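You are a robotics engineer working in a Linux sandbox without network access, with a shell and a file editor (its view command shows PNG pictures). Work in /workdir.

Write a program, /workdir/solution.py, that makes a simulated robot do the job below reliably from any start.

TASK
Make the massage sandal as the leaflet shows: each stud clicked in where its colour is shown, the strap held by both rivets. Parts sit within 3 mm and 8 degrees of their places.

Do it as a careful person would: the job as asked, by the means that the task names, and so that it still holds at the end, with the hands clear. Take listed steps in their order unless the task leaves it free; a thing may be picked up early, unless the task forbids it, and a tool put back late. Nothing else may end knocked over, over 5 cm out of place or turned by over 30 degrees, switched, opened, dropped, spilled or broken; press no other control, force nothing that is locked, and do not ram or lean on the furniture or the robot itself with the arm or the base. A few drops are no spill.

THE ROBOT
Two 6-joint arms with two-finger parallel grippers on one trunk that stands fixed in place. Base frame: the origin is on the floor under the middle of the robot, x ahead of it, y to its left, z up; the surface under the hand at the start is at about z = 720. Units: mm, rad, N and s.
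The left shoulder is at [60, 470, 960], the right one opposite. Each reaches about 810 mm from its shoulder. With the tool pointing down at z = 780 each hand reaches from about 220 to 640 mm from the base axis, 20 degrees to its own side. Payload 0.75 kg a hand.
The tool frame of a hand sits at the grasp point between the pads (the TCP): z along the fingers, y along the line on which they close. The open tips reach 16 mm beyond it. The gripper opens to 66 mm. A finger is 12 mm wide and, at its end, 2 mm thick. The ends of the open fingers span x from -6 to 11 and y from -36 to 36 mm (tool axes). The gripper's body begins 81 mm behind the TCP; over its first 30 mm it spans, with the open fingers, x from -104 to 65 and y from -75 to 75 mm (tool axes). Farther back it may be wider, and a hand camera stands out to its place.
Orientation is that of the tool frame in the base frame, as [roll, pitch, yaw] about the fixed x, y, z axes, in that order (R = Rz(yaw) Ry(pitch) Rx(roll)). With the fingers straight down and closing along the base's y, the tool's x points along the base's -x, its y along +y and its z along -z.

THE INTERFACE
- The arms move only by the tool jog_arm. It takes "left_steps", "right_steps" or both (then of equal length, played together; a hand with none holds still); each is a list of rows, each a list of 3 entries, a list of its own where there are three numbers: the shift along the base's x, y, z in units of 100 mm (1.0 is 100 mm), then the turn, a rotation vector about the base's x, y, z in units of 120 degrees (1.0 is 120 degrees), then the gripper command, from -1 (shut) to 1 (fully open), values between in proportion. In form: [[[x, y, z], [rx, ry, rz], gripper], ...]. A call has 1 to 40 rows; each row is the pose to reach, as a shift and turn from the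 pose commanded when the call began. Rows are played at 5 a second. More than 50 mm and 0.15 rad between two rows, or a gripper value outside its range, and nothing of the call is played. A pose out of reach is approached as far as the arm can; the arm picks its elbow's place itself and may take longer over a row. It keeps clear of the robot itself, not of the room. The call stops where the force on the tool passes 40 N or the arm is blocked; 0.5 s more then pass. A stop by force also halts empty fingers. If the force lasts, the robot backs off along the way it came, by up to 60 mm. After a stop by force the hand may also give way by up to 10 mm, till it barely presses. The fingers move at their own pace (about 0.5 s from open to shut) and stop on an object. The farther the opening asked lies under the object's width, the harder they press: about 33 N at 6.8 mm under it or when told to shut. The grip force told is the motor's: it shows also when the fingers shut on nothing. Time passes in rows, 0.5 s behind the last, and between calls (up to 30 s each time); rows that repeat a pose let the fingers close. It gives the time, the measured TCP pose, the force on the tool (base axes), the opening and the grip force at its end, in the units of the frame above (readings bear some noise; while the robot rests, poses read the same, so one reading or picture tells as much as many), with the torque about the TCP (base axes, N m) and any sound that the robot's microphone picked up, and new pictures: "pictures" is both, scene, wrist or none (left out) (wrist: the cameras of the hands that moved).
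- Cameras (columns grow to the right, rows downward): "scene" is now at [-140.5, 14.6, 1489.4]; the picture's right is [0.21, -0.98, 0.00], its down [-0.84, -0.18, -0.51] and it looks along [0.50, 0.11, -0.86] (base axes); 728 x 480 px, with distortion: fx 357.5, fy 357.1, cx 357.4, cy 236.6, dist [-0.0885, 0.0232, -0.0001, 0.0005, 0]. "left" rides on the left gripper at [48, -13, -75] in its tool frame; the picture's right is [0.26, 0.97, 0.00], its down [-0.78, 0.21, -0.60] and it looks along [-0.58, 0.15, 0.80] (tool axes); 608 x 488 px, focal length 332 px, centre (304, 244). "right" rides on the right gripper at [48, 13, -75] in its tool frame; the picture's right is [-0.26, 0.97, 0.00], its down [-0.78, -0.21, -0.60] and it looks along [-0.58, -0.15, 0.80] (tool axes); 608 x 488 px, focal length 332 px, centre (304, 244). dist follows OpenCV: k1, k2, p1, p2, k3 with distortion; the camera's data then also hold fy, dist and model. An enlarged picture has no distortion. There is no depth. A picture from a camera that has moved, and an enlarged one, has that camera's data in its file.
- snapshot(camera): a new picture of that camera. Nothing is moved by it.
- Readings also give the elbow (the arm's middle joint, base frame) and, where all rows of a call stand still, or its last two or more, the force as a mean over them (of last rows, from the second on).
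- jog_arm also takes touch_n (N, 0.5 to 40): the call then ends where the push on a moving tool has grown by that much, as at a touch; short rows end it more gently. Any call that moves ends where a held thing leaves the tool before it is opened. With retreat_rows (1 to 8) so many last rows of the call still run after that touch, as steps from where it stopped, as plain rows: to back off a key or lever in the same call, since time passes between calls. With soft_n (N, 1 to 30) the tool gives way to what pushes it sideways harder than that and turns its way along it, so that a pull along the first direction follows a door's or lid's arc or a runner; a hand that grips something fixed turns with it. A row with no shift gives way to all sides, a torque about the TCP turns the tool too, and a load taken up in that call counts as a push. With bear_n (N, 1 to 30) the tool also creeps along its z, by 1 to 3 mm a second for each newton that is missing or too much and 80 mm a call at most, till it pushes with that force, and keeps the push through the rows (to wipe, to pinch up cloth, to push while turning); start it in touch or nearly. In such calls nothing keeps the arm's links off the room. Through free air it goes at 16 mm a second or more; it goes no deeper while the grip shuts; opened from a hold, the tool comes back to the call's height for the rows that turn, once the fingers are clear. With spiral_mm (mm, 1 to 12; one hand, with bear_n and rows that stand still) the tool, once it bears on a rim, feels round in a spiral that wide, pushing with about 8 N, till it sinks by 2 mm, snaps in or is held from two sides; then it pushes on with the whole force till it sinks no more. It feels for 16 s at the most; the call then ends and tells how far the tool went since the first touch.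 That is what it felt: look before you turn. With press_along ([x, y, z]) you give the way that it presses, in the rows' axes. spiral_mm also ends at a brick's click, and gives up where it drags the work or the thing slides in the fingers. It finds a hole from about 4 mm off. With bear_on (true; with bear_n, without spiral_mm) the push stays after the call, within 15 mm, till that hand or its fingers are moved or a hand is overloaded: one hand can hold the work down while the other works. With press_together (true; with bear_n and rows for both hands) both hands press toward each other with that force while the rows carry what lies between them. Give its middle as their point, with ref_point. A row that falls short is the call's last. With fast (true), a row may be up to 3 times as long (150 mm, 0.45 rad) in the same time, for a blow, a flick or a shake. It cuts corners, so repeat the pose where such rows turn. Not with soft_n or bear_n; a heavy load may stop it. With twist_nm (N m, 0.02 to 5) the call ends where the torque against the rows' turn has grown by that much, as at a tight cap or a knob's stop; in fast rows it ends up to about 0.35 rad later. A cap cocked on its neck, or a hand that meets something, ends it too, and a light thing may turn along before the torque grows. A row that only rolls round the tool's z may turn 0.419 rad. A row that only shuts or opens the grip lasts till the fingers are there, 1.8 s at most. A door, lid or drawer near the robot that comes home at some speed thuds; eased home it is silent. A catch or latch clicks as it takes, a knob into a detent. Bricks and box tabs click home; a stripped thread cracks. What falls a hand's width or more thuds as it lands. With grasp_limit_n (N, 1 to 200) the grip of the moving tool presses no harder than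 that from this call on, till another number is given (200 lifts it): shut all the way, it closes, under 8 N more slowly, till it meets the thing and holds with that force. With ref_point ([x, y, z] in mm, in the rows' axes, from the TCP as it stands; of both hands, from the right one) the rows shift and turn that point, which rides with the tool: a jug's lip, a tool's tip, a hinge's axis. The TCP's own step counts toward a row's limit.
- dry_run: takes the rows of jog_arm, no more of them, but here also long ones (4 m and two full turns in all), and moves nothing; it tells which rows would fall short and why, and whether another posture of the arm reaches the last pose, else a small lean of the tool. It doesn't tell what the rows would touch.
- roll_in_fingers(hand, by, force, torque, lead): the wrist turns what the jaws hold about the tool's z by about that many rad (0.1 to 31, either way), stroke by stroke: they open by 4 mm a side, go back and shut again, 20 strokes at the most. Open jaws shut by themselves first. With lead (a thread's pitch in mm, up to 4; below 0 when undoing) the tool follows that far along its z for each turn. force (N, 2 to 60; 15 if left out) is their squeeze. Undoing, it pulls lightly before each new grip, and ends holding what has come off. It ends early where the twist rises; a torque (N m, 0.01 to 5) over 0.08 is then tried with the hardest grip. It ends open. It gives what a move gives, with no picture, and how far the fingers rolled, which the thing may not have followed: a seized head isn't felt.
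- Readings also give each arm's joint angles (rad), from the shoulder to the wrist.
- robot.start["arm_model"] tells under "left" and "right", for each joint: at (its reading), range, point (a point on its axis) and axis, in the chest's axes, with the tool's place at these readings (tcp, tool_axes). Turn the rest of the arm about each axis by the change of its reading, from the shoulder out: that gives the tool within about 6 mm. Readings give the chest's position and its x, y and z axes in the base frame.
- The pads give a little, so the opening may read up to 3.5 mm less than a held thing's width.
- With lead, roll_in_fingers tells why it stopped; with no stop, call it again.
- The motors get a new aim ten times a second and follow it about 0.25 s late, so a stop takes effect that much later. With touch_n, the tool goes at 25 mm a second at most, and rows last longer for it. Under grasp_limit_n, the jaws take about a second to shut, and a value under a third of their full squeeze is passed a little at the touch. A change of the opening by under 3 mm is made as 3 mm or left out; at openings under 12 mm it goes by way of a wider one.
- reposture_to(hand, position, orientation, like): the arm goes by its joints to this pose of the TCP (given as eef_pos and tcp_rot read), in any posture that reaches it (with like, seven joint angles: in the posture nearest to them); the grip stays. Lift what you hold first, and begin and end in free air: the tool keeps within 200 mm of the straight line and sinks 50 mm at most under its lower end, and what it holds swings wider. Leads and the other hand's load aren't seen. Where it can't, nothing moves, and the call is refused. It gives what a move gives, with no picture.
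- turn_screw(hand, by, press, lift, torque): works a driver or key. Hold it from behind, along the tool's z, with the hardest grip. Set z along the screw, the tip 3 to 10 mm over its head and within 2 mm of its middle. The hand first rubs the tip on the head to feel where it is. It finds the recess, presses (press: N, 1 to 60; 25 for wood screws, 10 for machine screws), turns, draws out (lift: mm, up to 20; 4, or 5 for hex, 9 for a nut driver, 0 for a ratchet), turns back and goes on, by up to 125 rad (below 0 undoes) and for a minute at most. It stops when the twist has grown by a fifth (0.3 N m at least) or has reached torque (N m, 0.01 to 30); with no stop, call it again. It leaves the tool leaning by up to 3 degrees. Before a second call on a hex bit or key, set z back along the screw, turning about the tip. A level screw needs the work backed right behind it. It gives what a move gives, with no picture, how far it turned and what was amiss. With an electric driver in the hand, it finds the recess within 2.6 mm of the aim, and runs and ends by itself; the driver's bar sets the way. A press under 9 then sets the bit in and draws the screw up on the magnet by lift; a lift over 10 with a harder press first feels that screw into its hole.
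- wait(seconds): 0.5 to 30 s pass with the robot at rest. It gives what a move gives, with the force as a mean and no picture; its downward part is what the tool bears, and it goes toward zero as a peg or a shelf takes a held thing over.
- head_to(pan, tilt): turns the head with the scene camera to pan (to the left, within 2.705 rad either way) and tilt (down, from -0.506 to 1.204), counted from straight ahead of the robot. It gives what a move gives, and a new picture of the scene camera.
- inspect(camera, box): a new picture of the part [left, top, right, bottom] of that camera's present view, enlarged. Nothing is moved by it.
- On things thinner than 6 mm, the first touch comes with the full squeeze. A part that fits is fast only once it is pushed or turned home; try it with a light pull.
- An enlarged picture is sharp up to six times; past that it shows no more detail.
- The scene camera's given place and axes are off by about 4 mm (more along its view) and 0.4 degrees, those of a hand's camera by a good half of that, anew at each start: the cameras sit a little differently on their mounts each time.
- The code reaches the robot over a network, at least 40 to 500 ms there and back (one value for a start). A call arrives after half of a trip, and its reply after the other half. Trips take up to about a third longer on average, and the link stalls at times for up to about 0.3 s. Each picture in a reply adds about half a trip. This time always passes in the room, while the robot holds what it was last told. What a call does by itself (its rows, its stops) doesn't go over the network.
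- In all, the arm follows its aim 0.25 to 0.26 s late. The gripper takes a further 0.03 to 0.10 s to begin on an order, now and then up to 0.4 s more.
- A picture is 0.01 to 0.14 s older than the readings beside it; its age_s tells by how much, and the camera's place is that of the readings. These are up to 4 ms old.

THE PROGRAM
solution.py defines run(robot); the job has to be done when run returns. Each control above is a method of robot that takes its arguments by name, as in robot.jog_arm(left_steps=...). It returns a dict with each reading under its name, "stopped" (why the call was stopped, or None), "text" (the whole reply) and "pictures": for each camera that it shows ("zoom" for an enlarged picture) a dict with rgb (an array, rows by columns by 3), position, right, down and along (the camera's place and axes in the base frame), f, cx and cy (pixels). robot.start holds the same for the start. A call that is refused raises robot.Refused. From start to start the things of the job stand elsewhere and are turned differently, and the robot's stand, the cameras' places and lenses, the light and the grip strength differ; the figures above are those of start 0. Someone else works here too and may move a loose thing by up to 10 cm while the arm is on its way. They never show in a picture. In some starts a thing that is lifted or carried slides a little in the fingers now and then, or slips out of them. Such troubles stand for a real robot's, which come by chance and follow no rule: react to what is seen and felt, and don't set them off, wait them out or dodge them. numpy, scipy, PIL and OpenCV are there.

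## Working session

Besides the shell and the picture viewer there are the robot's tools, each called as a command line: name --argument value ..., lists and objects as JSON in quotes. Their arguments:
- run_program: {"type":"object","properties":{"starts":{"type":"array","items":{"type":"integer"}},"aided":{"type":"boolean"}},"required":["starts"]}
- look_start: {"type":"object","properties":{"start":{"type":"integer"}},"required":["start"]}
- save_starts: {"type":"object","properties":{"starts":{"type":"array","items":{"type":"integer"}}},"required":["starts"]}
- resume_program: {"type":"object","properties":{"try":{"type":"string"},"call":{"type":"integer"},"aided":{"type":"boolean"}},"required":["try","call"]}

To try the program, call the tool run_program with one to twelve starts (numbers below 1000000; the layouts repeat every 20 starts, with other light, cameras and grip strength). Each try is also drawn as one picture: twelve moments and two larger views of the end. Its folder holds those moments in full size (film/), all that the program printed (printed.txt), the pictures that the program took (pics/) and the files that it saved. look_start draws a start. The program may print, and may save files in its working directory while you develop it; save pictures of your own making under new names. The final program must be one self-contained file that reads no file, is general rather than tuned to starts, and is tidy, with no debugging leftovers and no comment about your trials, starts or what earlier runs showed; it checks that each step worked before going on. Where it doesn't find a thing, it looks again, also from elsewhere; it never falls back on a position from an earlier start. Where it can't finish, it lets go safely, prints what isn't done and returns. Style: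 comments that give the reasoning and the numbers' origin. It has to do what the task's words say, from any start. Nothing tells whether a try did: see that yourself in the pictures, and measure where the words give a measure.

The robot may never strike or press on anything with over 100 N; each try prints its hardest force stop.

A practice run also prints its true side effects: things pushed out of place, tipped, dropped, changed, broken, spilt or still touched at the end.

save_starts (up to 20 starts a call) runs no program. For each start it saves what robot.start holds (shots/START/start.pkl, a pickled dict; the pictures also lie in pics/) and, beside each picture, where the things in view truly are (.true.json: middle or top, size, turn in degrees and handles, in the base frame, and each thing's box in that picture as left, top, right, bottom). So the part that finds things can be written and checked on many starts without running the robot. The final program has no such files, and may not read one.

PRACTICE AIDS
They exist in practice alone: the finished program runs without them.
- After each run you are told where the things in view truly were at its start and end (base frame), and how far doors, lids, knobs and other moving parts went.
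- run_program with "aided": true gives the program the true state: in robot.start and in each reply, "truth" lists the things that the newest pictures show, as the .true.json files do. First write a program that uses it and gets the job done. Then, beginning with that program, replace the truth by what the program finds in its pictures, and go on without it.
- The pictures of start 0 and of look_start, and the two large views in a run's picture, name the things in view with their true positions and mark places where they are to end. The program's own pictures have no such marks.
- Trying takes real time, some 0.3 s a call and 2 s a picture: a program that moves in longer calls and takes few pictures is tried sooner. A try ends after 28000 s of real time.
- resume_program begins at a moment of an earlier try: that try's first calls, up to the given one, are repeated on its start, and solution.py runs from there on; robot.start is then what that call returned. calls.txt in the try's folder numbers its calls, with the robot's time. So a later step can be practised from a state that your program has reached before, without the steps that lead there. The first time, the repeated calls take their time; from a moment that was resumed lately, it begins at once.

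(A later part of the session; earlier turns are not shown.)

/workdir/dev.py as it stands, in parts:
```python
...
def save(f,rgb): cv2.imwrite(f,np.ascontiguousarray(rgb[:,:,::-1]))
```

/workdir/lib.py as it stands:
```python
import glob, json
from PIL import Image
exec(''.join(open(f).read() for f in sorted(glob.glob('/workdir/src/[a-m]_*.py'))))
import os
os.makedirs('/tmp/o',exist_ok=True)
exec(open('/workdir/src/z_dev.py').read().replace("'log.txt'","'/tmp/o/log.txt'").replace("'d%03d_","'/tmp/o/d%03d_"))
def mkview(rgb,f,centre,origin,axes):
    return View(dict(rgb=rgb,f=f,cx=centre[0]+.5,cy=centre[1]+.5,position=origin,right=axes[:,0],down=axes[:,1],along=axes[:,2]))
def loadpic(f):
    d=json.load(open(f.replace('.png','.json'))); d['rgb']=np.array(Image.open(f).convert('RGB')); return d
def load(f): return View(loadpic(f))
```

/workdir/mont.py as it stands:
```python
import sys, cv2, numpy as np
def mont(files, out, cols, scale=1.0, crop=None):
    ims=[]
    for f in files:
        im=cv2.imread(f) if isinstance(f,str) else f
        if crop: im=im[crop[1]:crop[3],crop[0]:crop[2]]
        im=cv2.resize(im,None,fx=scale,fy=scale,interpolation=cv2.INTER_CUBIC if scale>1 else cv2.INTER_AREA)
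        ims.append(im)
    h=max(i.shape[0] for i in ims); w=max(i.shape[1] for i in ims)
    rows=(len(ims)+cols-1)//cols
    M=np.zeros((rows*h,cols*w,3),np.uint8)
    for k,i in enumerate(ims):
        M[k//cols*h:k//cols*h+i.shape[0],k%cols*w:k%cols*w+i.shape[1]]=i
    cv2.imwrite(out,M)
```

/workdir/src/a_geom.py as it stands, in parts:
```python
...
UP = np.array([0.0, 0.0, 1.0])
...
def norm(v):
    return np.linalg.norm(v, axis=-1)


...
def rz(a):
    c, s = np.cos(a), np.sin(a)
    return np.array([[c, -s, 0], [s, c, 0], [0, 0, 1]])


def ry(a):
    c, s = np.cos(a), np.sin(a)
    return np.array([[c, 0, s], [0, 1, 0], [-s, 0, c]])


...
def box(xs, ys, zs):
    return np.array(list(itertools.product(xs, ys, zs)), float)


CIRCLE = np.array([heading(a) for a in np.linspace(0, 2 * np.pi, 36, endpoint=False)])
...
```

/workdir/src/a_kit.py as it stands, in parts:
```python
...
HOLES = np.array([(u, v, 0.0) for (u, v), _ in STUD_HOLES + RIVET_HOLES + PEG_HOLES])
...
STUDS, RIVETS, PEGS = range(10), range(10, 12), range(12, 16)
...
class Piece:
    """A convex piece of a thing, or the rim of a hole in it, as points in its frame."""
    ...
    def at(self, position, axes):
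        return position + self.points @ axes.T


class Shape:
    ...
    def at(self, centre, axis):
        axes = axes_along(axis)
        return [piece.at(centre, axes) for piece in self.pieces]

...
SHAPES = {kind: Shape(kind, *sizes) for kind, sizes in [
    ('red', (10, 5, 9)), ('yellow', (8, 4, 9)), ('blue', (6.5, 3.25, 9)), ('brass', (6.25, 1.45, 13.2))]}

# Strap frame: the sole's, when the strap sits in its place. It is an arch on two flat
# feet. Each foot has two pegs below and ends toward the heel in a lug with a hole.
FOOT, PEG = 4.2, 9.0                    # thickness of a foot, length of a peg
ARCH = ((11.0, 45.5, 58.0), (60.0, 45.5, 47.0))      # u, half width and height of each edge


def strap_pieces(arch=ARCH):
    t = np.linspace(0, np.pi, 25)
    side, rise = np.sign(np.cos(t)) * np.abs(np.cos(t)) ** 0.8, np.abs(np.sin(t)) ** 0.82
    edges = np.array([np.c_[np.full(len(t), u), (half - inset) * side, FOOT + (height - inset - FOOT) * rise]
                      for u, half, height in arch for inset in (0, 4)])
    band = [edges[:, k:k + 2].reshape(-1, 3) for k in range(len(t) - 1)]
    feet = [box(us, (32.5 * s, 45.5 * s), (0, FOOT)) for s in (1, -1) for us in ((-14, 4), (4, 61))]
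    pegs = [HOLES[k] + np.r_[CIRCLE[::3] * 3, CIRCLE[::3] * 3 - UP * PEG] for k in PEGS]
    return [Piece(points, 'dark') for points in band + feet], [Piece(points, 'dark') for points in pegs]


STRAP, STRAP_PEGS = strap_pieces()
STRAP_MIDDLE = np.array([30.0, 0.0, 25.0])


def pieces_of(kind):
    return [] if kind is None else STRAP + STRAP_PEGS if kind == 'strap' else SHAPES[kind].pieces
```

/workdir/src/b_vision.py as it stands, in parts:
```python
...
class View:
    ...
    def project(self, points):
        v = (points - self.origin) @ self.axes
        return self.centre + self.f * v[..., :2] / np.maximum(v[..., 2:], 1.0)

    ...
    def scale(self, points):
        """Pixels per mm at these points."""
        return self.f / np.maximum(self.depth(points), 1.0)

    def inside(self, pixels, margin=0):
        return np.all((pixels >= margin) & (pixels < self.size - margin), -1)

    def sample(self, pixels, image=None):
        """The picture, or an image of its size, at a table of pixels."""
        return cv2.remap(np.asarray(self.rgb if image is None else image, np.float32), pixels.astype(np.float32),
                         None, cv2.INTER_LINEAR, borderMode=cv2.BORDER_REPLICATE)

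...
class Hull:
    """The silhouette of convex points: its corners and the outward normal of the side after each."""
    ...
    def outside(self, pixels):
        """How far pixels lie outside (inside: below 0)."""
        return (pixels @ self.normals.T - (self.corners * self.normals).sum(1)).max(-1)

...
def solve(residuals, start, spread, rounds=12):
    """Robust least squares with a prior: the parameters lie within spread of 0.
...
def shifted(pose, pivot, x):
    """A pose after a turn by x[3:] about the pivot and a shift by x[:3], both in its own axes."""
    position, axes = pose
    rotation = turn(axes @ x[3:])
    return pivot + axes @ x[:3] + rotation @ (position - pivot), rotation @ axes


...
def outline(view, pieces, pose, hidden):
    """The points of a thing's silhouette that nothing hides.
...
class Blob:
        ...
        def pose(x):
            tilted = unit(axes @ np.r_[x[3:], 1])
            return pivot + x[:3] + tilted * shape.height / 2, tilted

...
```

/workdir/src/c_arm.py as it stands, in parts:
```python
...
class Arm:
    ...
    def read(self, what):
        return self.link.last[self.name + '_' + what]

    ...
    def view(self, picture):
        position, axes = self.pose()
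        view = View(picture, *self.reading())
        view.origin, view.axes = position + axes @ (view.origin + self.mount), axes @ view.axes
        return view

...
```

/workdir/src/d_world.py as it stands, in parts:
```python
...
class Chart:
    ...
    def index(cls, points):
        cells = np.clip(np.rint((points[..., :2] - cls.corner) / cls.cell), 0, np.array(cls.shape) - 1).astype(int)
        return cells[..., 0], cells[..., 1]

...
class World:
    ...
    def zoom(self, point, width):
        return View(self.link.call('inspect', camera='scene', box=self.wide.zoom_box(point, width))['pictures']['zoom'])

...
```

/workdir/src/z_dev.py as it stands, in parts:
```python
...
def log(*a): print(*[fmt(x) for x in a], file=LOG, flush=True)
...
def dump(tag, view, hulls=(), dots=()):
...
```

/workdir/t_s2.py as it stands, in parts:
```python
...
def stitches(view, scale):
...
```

```bash
cd /workdir; cat > t_s4.py <<'EOF'
from lib import *
from scipy.optimize import least_squares
np.set_printoptions(precision=3,suppress=True,linewidth=160)
po,X=pickle.load(open('/tmp/o/ba.pkl','rb'))
piv=np.array([-6,0,FOOT])
a=np.mean([np.polyfit(X[s,:,2],X[s,:,0],1)[0] for s in (0,1)]); R=ry(-a); X=(X-piv)@R.T+piv
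print(np.degrees(a),X[:,:,0].mean(1),X[:,:,0].std(1))
for mid in (19,19.5,20,20.5,21):
    def f(x):
        W,p,q,z0,H0,H1,dt=x; t=np.pi/2-(mid-np.arange(17))*dt
        return np.r_[[np.r_[W*np.cos(t)**p-X[s,:,1],z0+H*np.sin(t)**q-X[s,:,2]] for s,H in((0,H0),(1,H1))]].ravel()
    o=least_squares(f,[45,.8,.8,4,55,45,.07]); print(mid,o.x,np.pi/o.x[-1],np.sqrt(np.mean(o.fun**2)),np.abs(o.fun).max())
po={k:(p+A@(piv-R.T@piv),A@R.T) for k,(p,A) in po.items()}
pickle.dump((po,X),open('/tmp/o/ba2.pkl','wb'))
EOF
python3 t_s4.py
```

```text
1.1851264608933871 [13.702 55.161] [0.019 0.023]
19 [45.533  0.707  0.853  3.778 55.102 46.924  0.071] 44.24307315026943 0.07409475858977564 0.26470464976171293
19.5 [45.34   0.769  0.814  4.801 54.504 46.216  0.071] 44.32697063874784 0.03563453818726411 0.07821311931709118
20 [45.208  0.832  0.785  5.582 54.154 45.762  0.07 ] 44.660682528863205 0.06483359419254991 0.23895938207892264
20.5 [45.115  0.895  0.762  6.191 53.979 45.489  0.07 ] 45.157247992726596 0.10807878923172587 0.39359298414720634
21 [45.048  0.958  0.744  6.673 53.935 45.35   0.069] 45.765850108881104 0.14852482082196372 0.5270961145247579
```

```bash
cd /workdir; cat > t_s5.py <<'EOF'
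from lib import *
from scipy.optimize import least_squares
np.set_printoptions(precision=2,suppress=True,linewidth=160)
po,X=pickle.load(open('/tmp/o/ba2.pkl','rb'))
S=pickle.load(open('runs/021_start1/shots.pkl','rb')); V=[mkview(*s[:5]) for s in S]
t=(np.arange(17)+2.5)*np.pi/44
def f(x):
    W,z0,H0,H1,p=x
    return np.r_[[np.r_[W*np.cos(t)**p-X[s,:,1],z0+H*np.sin(t)**p-X[s,:,2]] for s,H in((0,H0),(1,H1))]].ravel()
o=least_squares(f,[45,4,55,45,.8]); print(o.x,np.sqrt(np.mean(o.fun**2)),np.abs(o.fun).max())
def arch(u,W,H,z0,n=25):
    t=np.linspace(0,np.pi,n); return np.c_[np.full(n,u),W*np.sign(np.cos(t))*np.abs(np.cos(t))**.8,z0+H*np.abs(np.sin(t))**.8]
names='u0 u1 W H0 H1 th fa fb vi vo r zb pr pl hr'.split(); x=np.array([10.5,58.5,45.1,55.2,45.2,4,-14,60,32,46,5,1.2,3,7,3.3])
def model(x):
    u0,u1,W,H0,H1,th,fa,fb,vi,vo,r,zb,pr,pl,hr=x
    e=np.array([arch(u+s*d,W-i,H-i,FOOT) for u,H,s in((u0,H0,1),(u1,H1,-1)) for i,d in((0,1.2),(th*.2,0.3),(th/2,0),(th*.8,0.3),(th,1.2))])
    P=[Piece(e[:,k:k+2].reshape(-1,3),'dark') for k in range(24)]
    C=CIRCLE[::2]
    for s in(1,-1):
        pts=np.concatenate([c*[1,s,1]+C*r for c in box((fa+r,fb-r),(vi+r,vo-r),(zb,FOOT))])
        P+=[Piece(pts,'dark')]
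    P+=[Piece(HOLES[k]+np.r_[C*pr+UP*zb,C*pr+UP*(zb-pl)],'dark') for k in PEGS]
    return P
ims=[]
for k in (1,3,6,7):
    v=V[k]; z=1.4
    im=cv2.resize((np.clip(v.rgb/255*2.6,0,1)**0.6*255).astype(np.uint8),None,fx=z,fy=z,interpolation=cv2.INTER_CUBIC)
    P=model(x); pts,n,num=outline(v,P,po[k],[])
    for q in (v.project(po[k][0]+pts@po[k][1].T)+.5)*z-.5: cv2.circle(im,tuple(np.int32(q*16).tolist()),12,(255,0,0),-1,cv2.LINE_AA,4)
    for kk in RIVETS:
        for q in (v.project(po[k][0]+(HOLES[kk]+UP*FOOT+CIRCLE[::2]*x[-1])@po[k][1].T)+.5)*z-.5: cv2.circle(im,tuple(np.int32(q*16).tolist()),12,(0,255,0),-1,cv2.LINE_AA,4)
    ims.append(im)
Image.fromarray(np.vstack([np.hstack(ims[:2]),np.hstack(ims[2:])])).save('v/a.png')
EOF
python3 t_s5.py
```

```text
[45.25  4.16 54.97 46.74  0.78] 0.08037646464788205 0.2948437912804245
```

View /workdir/v/a.png

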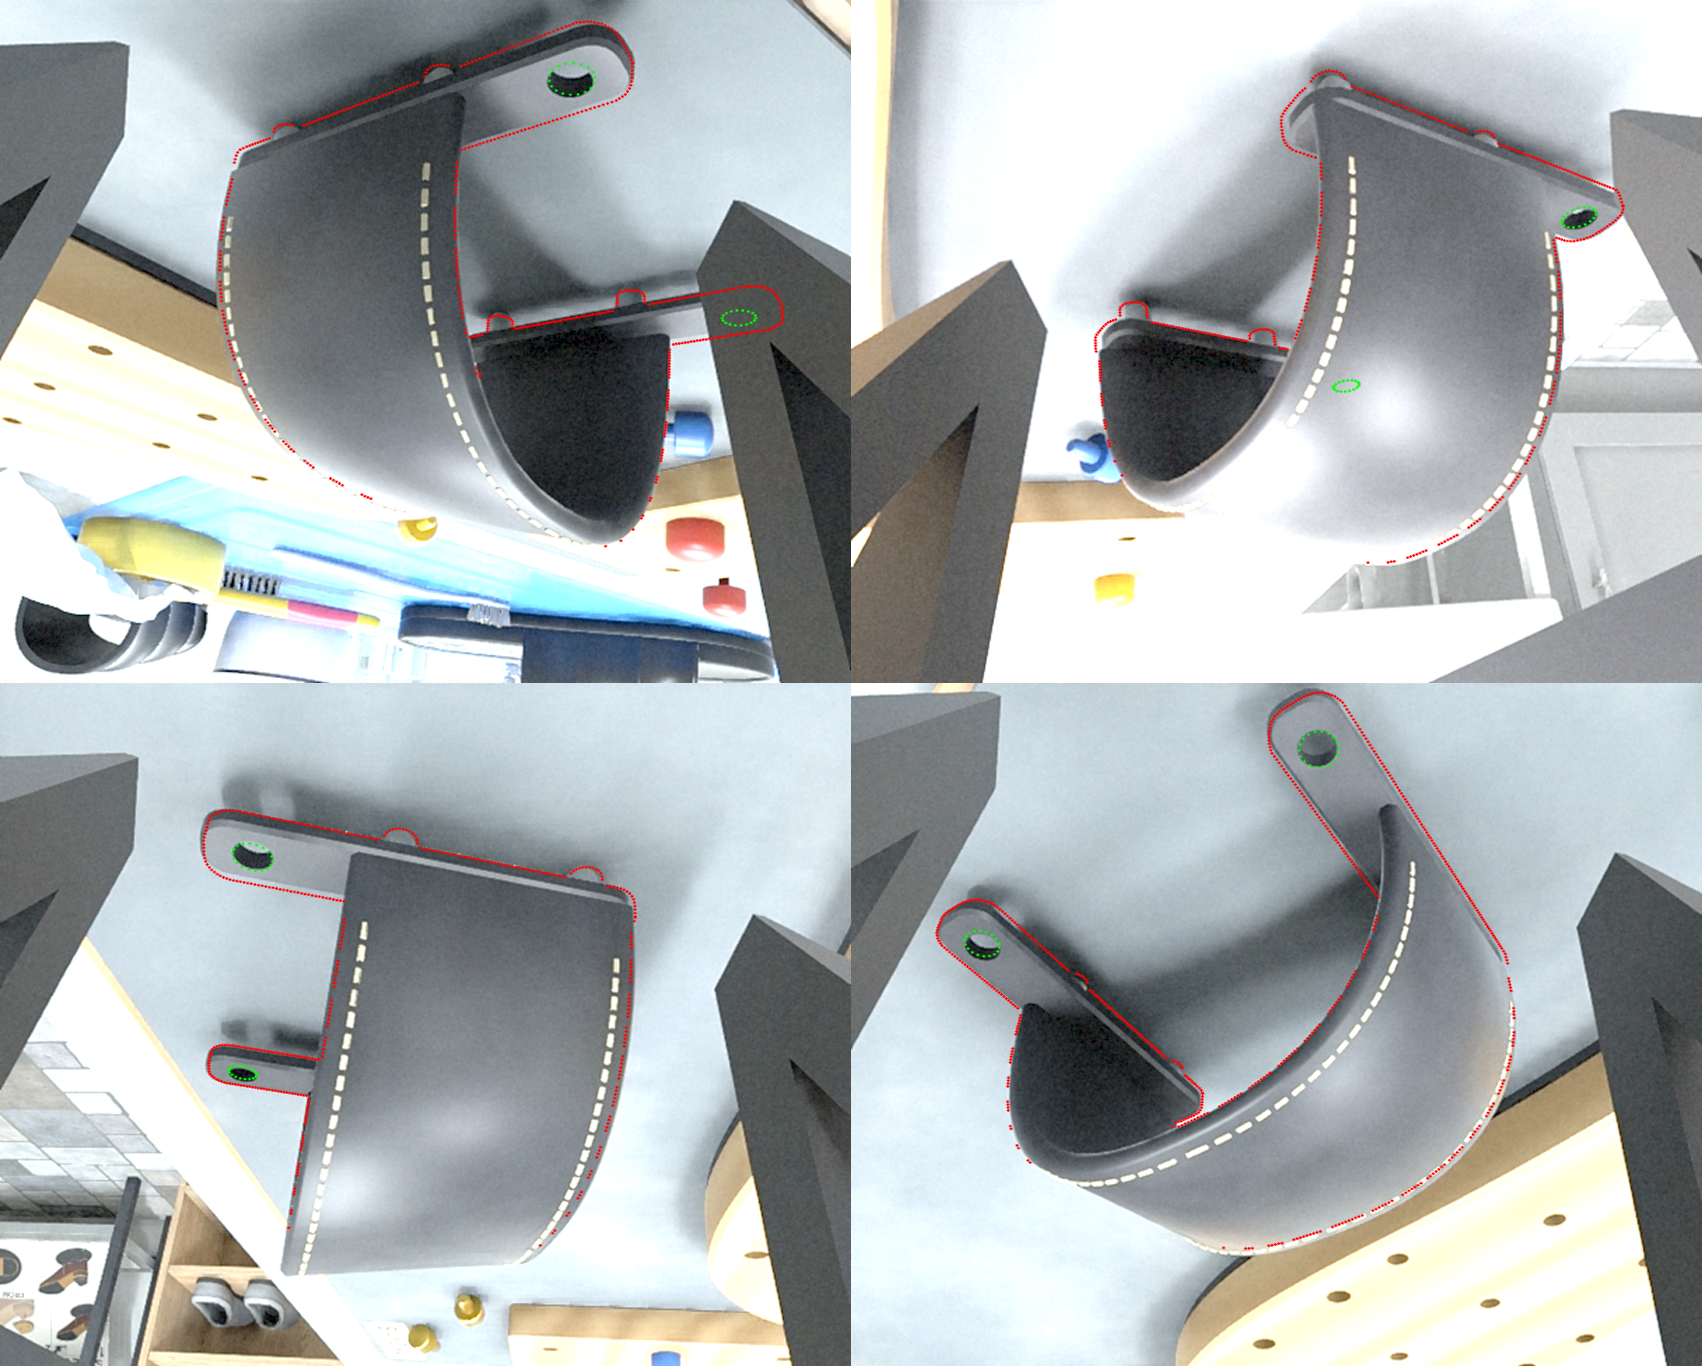

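```bash
cd /workdir; python3 - <<'EOF'
s=open('t_s5.py').read()
s=s.replace("ims=[]\n","""x=np.array([10.5,58.5,45.1,55.4,45.6,4,-14,59,32.5,45.5,4.5,1.4,3,6.5,3.2])
for reach in (1.2,.8,.6,.5):
    P=model(x); obs=[]
    for k in po:
        v=V[k]; pts,n,num=outline(v,P,po[k],S[k][6]); W=po[k][0]+pts@po[k][1].T; sc=v.scale(W); px=v.project(W)
        steps=np.arange(-16,17)[None]*(reach*sc/12)[:,None]; L=np.log(cv2.GaussianBlur(v.rgb,(0,0),.7)+10)
        tang=n[:,::-1]*[1,-1]
        pr=sum(v.sample(px[:,None]+n[:,None]*steps[...,None]+tang[:,None]*j,L) for j in(-1.5,0,1.5))/3
        g=norm(pr[:,6:]-pr[:,:-6]); b=g.argmax(1); ok=(g.max(1)>.13)&(b>0)&(b<26); e=px+n*steps[np.arange(len(b)),b+3][:,None]
        obs.append((k,e[ok],num[ok],sc[ok]))
    def res(y):
        P=model(y); r=[]
        for k,e,num,sc in obs:
            for j in np.unique(num): r.append(Hull(V[k],P[j].at(*po[k])).outside(e[num==j])/sc[num==j])
        return np.r_[np.concatenate(r),(y-x)*.2]
    o=least_squares(res,x,loss='cauchy',f_scale=.2,max_nfev=8,diff_step=1e-3); x=o.x; print(dict(zip(names,np.round(x,2).tolist())),np.median(np.abs(o.fun)))
ims=[]
""")
open('t_s6.py','w').write(s)
EOF
python3 t_s6.py
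```

```text
[45.25  4.16 54.97 46.74  0.78] 0.08037646464788205 0.2948437912804245
{'u0': 10.02, 'u1': 59.09, 'W': 44.34, 'H0': 54.47, 'H1': 46.19, 'th': 2.37, 'fa': -14.65, 'fb': 58.89, 'vi': 35.22, 'vo': 42.88, 'r': 5.07, 'zb': 1.3, 'pr': 3.07, 'pl': 5.92, 'hr': 3.2} 0.2447344435981367
{'u0': 10.07, 'u1': 59.15, 'W': 43.75, 'H0': 53.99, 'H1': 45.7, 'th': 1.79, 'fa': -14.68, 'fb': 58.89, 'vi': 34.88, 'vo': 43.26, 'r': 5.26, 'zb': 1.27, 'pr': 3.02, 'pl': 5.98, 'hr': 3.2} 0.18274259965508907
{'u0': 10.05, 'u1': 59.16, 'W': 43.44, 'H0': 53.84, 'H1': 45.42, 'th': 1.43, 'fa': -14.68, 'fb': 58.75, 'vi': 34.89, 'vo': 43.33, 'r': 5.24, 'zb': 1.09, 'pr': 2.94, 'pl': 5.85, 'hr': 3.2} 0.1753641761384767
{'u0': 10.03, 'u1': 59.15, 'W': 43.35, 'H0': 53.73, 'H1': 45.19, 'th': 1.24, 'fa': -14.67, 'fb': 58.6, 'vi': 34.96, 'vo': 43.35, 'r': 5.21, 'zb': 0.88, 'pr': 2.83, 'pl': 5.78, 'hr': 3.2} 0.1687661200833497
```

View /workdir/v/a.png

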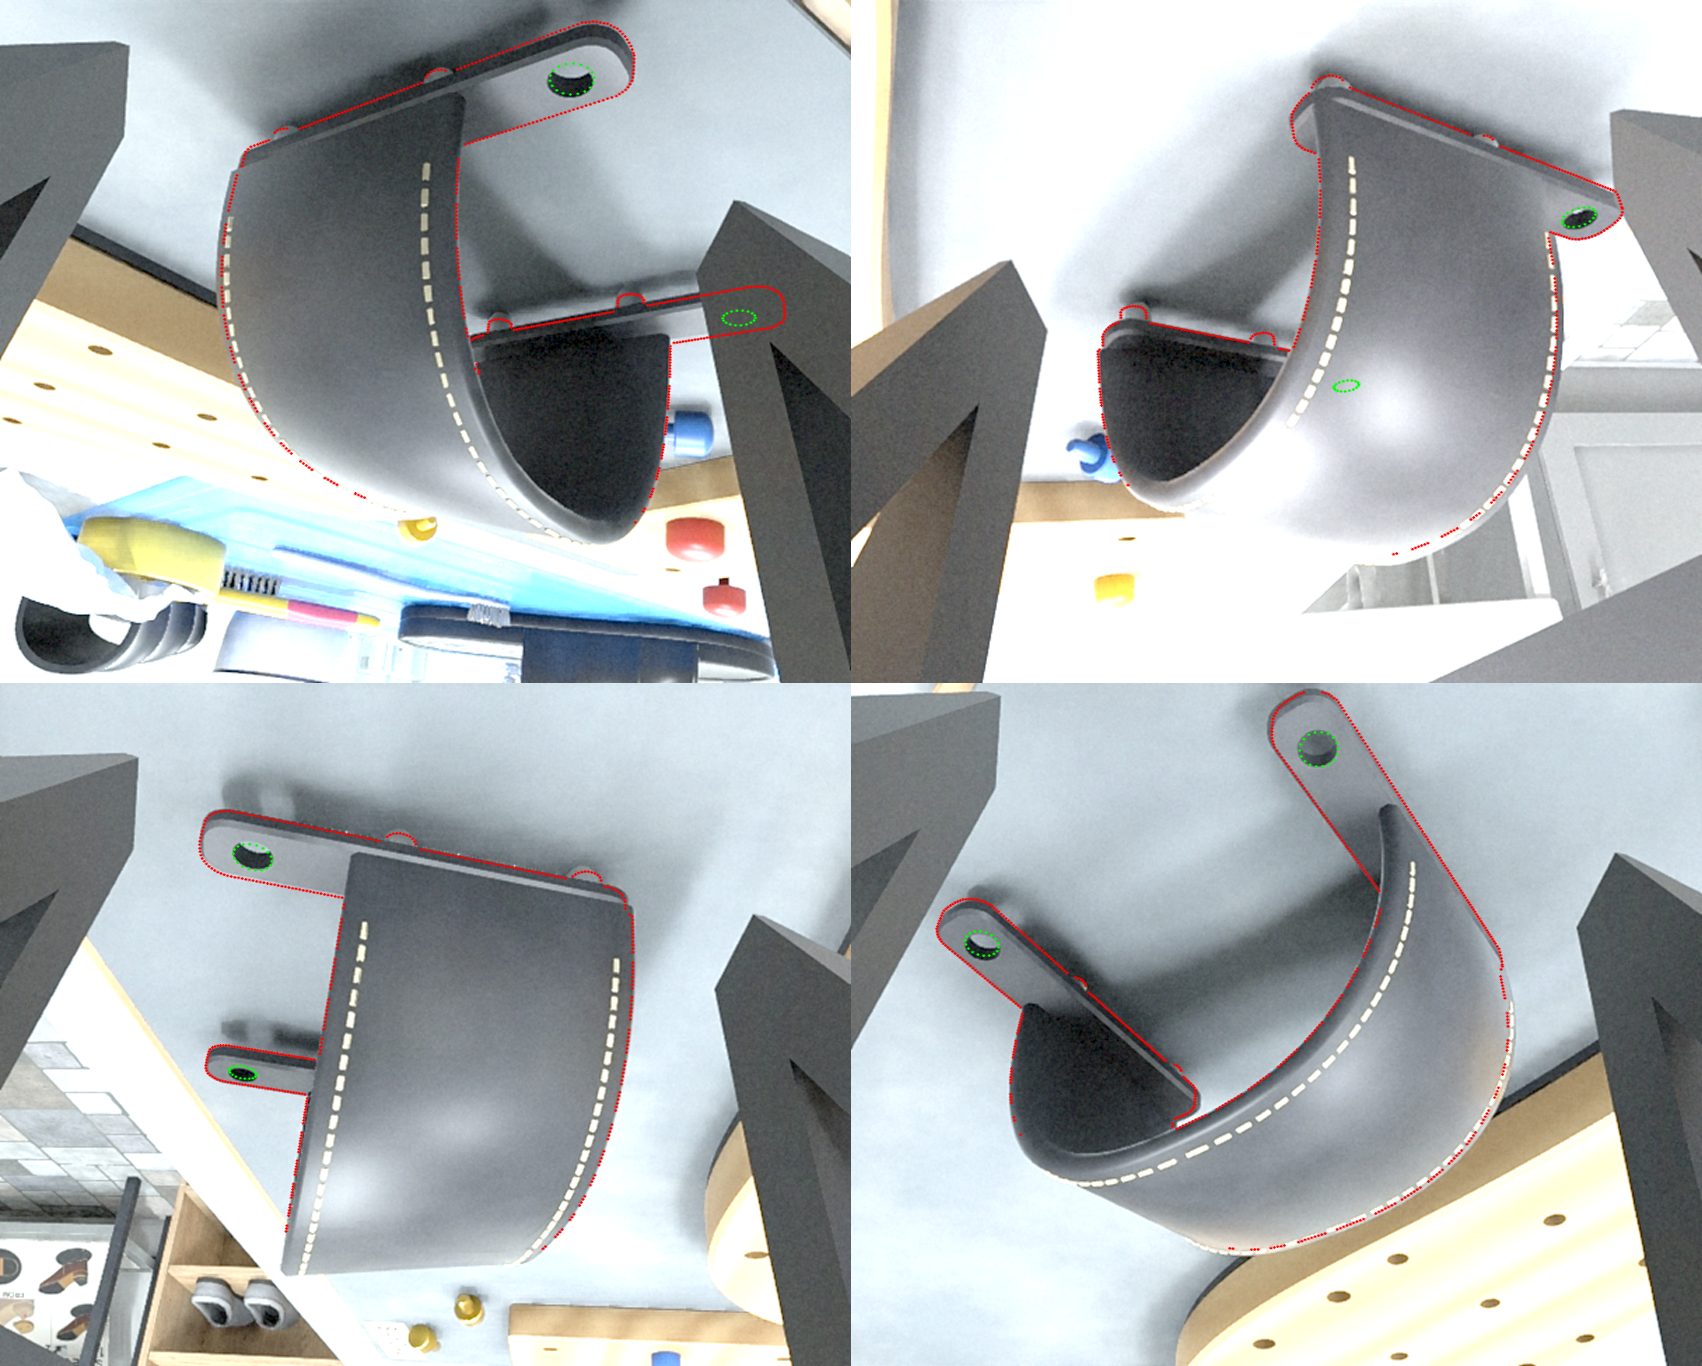

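```bash
cd /workdir; python3 - <<'EOF'
p='src/a_kit.py'; s=open(p).read()
i=s.index("# Strap frame:"); j=s.index("def pieces_of")
s=s[:i]+'''# Strap frame: the sole's, when the strap sits in its place. It is an arch on two flat
# feet. Each foot has two pegs below and ends toward the heel in a lug with a hole.
FOOT, PEG = 3.0, 7.0        # thickness of a foot, length of a peg
BAND = (10.0, 59.0)         # u of the arch's edges
SLOPE = 0.2                 # its top falls toward the toe by this much a mm


def arch(u, angles, depth=0.0):
    """Points across the arch, at this depth under its stitches."""
    side, rise = np.sign(np.cos(angles)) * np.abs(np.cos(angles)) ** 0.77, np.abs(np.sin(angles)) ** 0.815
    return np.c_[np.full(len(angles), u), (45.34 - depth) * side, FOOT + 0.6 + (57.25 - SLOPE * u - depth) * rise]


def strap_pieces():
    edges = np.array([arch(u, np.linspace(0, np.pi, 17), depth) for u in BAND for depth in (0.5, 3.5)])
    band = [edges[:, k:k + 2].reshape(-1, 3) for k in range(16)]
    feet = [np.concatenate([middle + CIRCLE[::3] * 6 for middle in box(us, (v,), (0, FOOT))])
            for v in (39, -39) for us in ((-8.7, 4), (4, 53))]
    pegs = [HOLES[k] + np.r_[CIRCLE[::3] * 3, CIRCLE[::3] * 2.6 - UP * PEG] for k in PEGS]
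    return [Piece(points, 'dark') for points in band + feet + pegs]


STRAP = strap_pieces()
STRAP_MIDDLE = np.array([30.0, 0.0, 25.0])
STITCHES = np.array([arch(u, np.pi / 2 + (np.arange(40) - 19.5) * 0.07087) for u in (13.7, 55.2)])


def pieces_of(kind):
    return [] if kind is None else STRAP if kind == 'strap' else SHAPES[kind].pieces
'''
open(p,'w').write(s)
p='src/d_world.py'; s=open(p).read()
s=s.replace('STRAP + STRAP_PEGS','STRAP'); open(p,'w').write(s)
p='src/b_vision.py'; s=open(p).read()
s+='''

# ---------------------------------------------------------------- the strap's stitches
def find_stitches(view, scale):
    """The middles of small cream-coloured ridges."""
    light = cv2.GaussianBlur(view.rgb[..., :2].mean(2), (0, 0), 0.6) + 10
    kernel = cv2.getStructuringElement(cv2.MORPH_ELLIPSE, (2 * int(1.1 * scale) + 3,) * 2)
    ridge = np.log(light / cv2.morphologyEx(light, cv2.MORPH_OPEN, kernel))
    mask = (ridge > 0.2) & (ridge > 0.62 * cv2.dilate(ridge, kernel))
    _, labels, stats, middles = cv2.connectedComponentsWithStats(mask.astype(np.uint8))
    warm = np.bincount(labels.ravel(), (view.rgb[..., 0] - view.rgb[..., 2]).ravel()) > 0
    return middles[warm & (stats[:, 4] > 0.2 * scale ** 2) & (stats[:, 4] < 8 * scale ** 2)]


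def match_stitches(view, pose, spread, hidden):
    """The strap's pose from a rough one, and by how much the stitches found outweigh those missed.

    It first lays the seams over the stitches. A fit that is some stitches off along
    the seams looks nearly as good, so these are all tried."""
    spread, pivot = np.asarray(spread, float), pose[0] + pose[1] @ STRAP_MIDDLE
    scale, covers = view.scale(pivot), [Hull(view, points) for points in hidden]
    spots, marks = find_stitches(view, scale), STITCHES.reshape(-1, 3)
    along = np.gradient(STITCHES, axis=1).reshape(-1, 3)
    outward = np.cross(along, (1, 0, -SLOPE))
    if len(spots) < 8:
        return pose, 0

    def project(x, points=marks):
        position, axes = shifted(pose, pivot, x)
        return view.project(position + points @ axes.T)

    def distances(x):
        """From each spot to each stitch that should show, in mm; and these stitches' numbers."""
        (position, axes), pixels = shifted(pose, pivot, x), project(x)
        sight = (view.origin - position) @ axes - marks
        clear = ((sight * outward).sum(1) > 0.3 * norm(sight) * norm(outward)) & view.inside(pixels, 4)
        for cover in covers:
            clear &= cover.outside(pixels) > 2 * scale
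        return norm(spots[:, None] - pixels[clear]) / scale, np.flatnonzero(clear)

    def fit(x, reach, slide=None):
        d, numbers = distances(x)
        near = d.min(1, initial=np.inf) < reach
        if near.sum() < 8:
            return x
        found, numbers = spots[near], numbers[d.argmin(1)[near]]
        if slide is None:
            across = (project(x, marks + along) - project(x))[numbers, ::-1] * [1, -1]
            across /= norm(across)[:, None] * reach * scale / 4
            return solve(lambda x: ((project(x)[numbers] - found) * across).sum(1), x, spread, 4)[0]
        numbers = numbers // 40 * 40 + np.clip(numbers % 40 + slide, 0, 39)
        return solve(lambda x: (project(x)[numbers] - found).ravel() / (0.12 * scale), x, spread, 6)[0]

    def score(x):
        misses = distances(x)[0].min(0)
        return (1.5 * np.exp(-0.5 * (misses / 0.3) ** 2) - 0.5).sum()

    # Every pair of a spot and a stitch votes for a shift of the picture.
    votes = (spots[:, None] - project(np.zeros(6))[distances(np.zeros(6))[1]]).reshape(-1, 2) / scale
    reach = int(3.5 * spread[:3].max())
    tally = np.histogram2d(*votes.T, 2 * reach + 1, [(-reach - 0.5, reach + 0.5)] * 2)[0]
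    shift = np.array(np.unravel_index(cv2.GaussianBlur(tally, (0, 0), 1.5).argmax(), tally.shape)) - reach
    x = np.r_[view.axes[:, :2] @ shift @ pose[1], 0, 0, 0]
    for reach in (6, 4, 2.5, 2):
        x = fit(x, reach)
    x = max((fit(fit(fit(x, 2, slide), 1.2, 0), 0.7, 0) for slide in range(-4, 5)), key=score)
    view.traced = {**getattr(view, 'traced', {}), 1: (project(x)[distances(x)[1]], distances(x)[0].min(0) < 0.4)}  #DEV
    return shifted(pose, pivot, x), score(x)
'''
open(p,'w').write(s)
EOF
cat > t_s7.py <<'EOF'
from lib import *
np.set_printoptions(precision=2,suppress=True,linewidth=160)
po,X=pickle.load(open('/tmp/o/ba2.pkl','rb'))
S=pickle.load(open('runs/021_start1/shots.pkl','rb')); V=[mkview(*s[:5]) for s in S]
rng=np.random.default_rng(0)
for k in range(8):
    p,A=po.get(k,(np.array([317.,60,738]),rz(np.radians(-18)))); p=p+A[:,2]*1.2; mid=p+A@STRAP_MIDDLE
    out=[];t=time.time()
    for j in range(12):
        q=shifted((p,A),mid,rng.normal(0,1,6)*[6,6,5,.04,.04,.06])
        r,sc=match_stitches(V[k],q,(8,8,8,.06,.06,.08),S[k][6])
        out.append((round(sc),round(norm(HOLES[12:]@(r[1]-A).T+r[0]-p).max(),1)))
    q=shifted((p,A),p+A@[34,0,25],np.array([0,0,0,0,0,np.pi])); r,sc=match_stitches(V[k],q,(8,8,8,.06,.06,.08),S[k][6])
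    print(k,[(int(a),float(b)) for a,b in out],'flip',round(sc),round((time.time()-t)/13,2))
EOF
python3 t_s7.py
```

```text
0 [(0, 38.8), (0, 39.6), (-6, 48.7), (0, 35.3), (0, 42.9), (0, 42.3), (-4, 38.9), (0, 36.3), (0, 34.6), (-4, 38.6), (0, 43.7), (0, 35.3)] flip -3 0.03
1 [(6, 11.3), (31, 0.3), (31, 0.3), (31, 0.3), (31, 0.3), (3, 14.9), (31, 0.3), (31, 0.3), (13, 8.1), (3, 17.8), (31, 0.3), (31, 0.3)] flip 8 0.07
2 [(36, 0.6), (36, 0.6), (36, 0.6), (36, 0.7), (36, 0.6), (36, 0.6), (36, 0.7), (36, 0.6), (36, 0.6), (36, 0.6), (36, 0.6), (35, 0.6)] flip 3 0.07
3 [(34, 0.3), (34, 0.3), (34, 0.3), (33, 0.5), (34, 0.4), (33, 0.2), (34, 0.3), (33, 0.2), (34, 0.3), (5, 11.3), (34, 0.3), (34, 0.3)] flip -3 0.07
4 [(9, 9.5), (10, 9.5), (10, 8.3), (10, 9.4), (12, 9.5), (10, 9.4), (12, 9.5), (11, 9.4), (11, 9.5), (12, 9.5), (14, 6.9), (12, 9.5)] flip 0 0.06
5 [(36, 0.1), (36, 0.1), (36, 0.1), (36, 0.1), (35, 0.1), (36, 0.1), (36, 0.1), (36, 0.1), (36, 0.1), (36, 0.1), (36, 0.1), (36, 0.1)] flip -3 0.06
6 [(35, 0.3), (35, 0.3), (35, 0.3), (35, 0.3), (35, 0.3), (35, 0.3), (35, 0.3), (35, 0.3), (35, 0.3), (35, 0.3), (35, 0.3), (35, 0.3)] flip -2 0.06
7 [(0, 18.3), (31, 0.5), (31, 0.5), (31, 0.5), (31, 0.5), (31, 0.5), (31, 0.5), (31, 0.5), (31, 0.5), (31, 0.5), (31, 0.5), (31, 0.5)] flip -9 0.06
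```

```bash
cd /workdir; ls runs/019_start20/pics | head -20; python3 - <<'EOF'
import glob
from mont import mont
fs=[sorted(glob.glob(r+'/pics/*zoom.png'))[0] for r in sorted(glob.glob('runs/019_*'))]
mont(fs,'v/a.png',2,1.0)
EOF
```

```text
000_left.json
000_left.png
000_right.json
000_right.png
000_scene.json
000_scene.png
004_scene.json
004_scene.png
006_zoom.json
006_zoom.png
009_zoom.json
009_zoom.png
012_zoom.json
012_zoom.png
015_zoom.json
015_zoom.png
018_zoom.json
018_zoom.png
021_zoom.json
021_zoom.png
```

View /workdir/v/a.png

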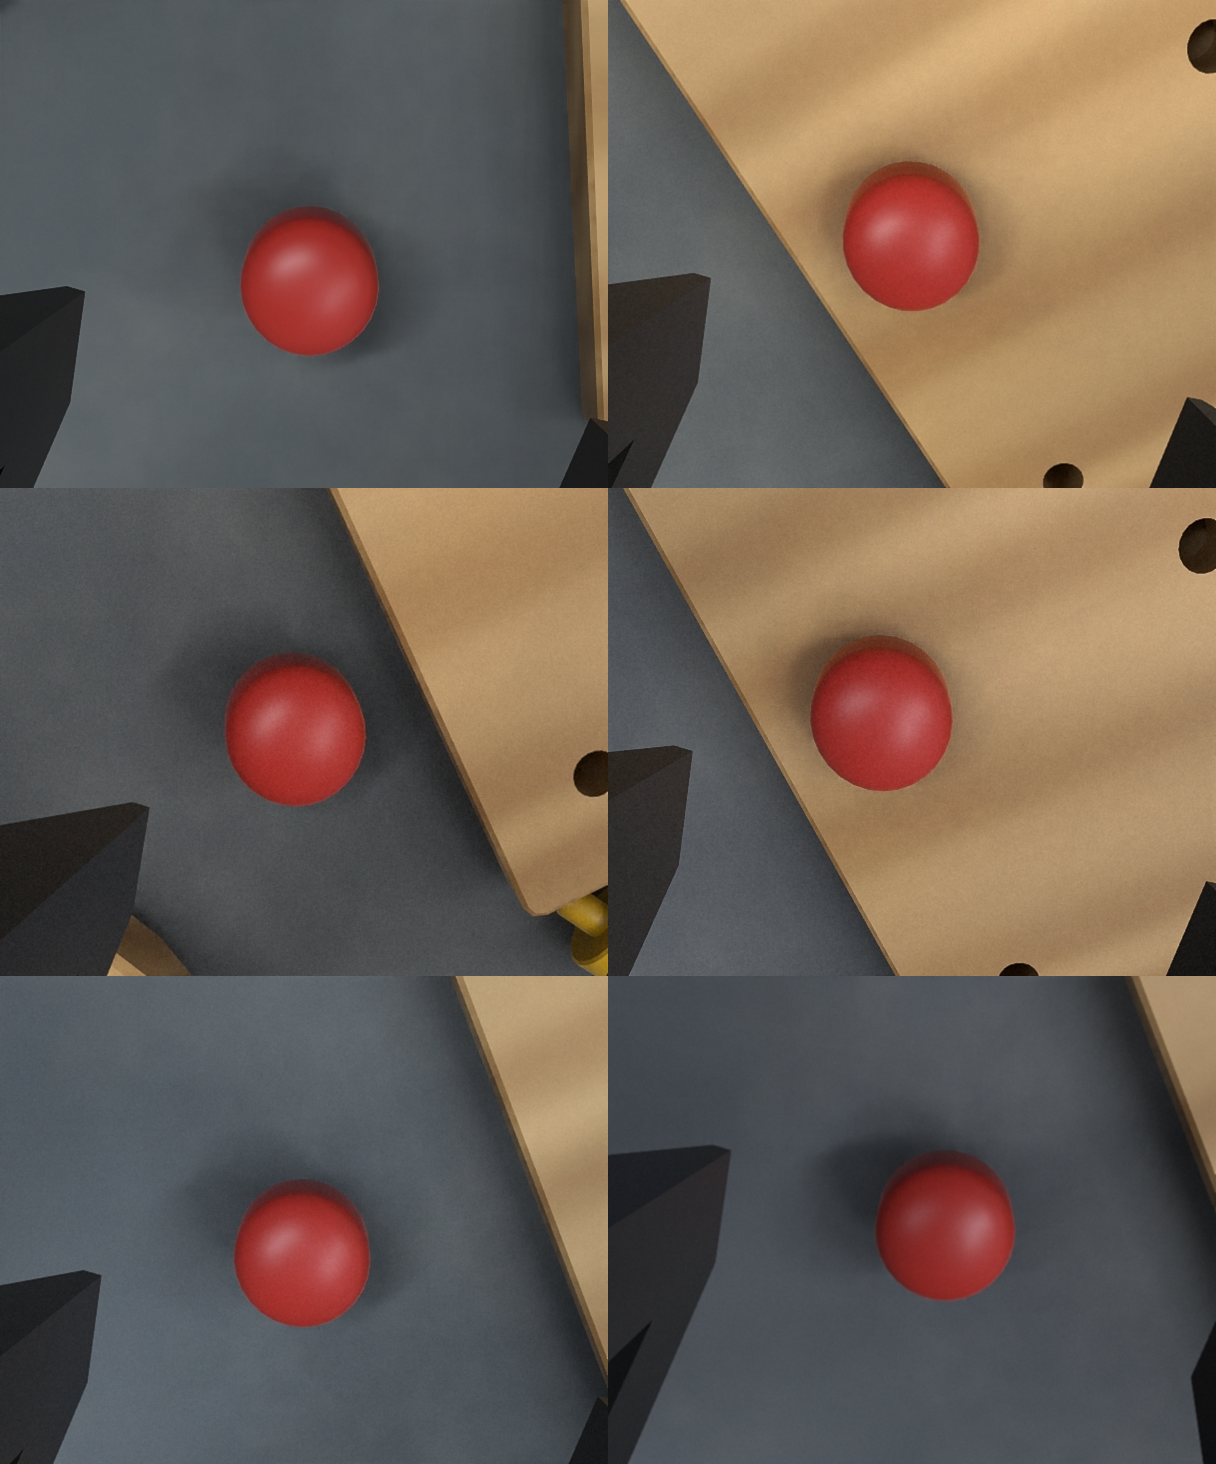

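```bash
cd /workdir; python3 - <<'EOF'
import glob
from mont import mont
fs=[sorted(glob.glob('runs/020_start1/pics/*scene.png'))[1]]+[sorted(glob.glob(r+'/pics/*scene.png'))[1] for r in ('runs/003_start23','runs/003_start20')]+[sorted(glob.glob('runs/020_start1/pics/*zoom.png'))[0]]
mont(fs,'v/a.png',2,1.0)
EOF
```

```text
(no output)
```

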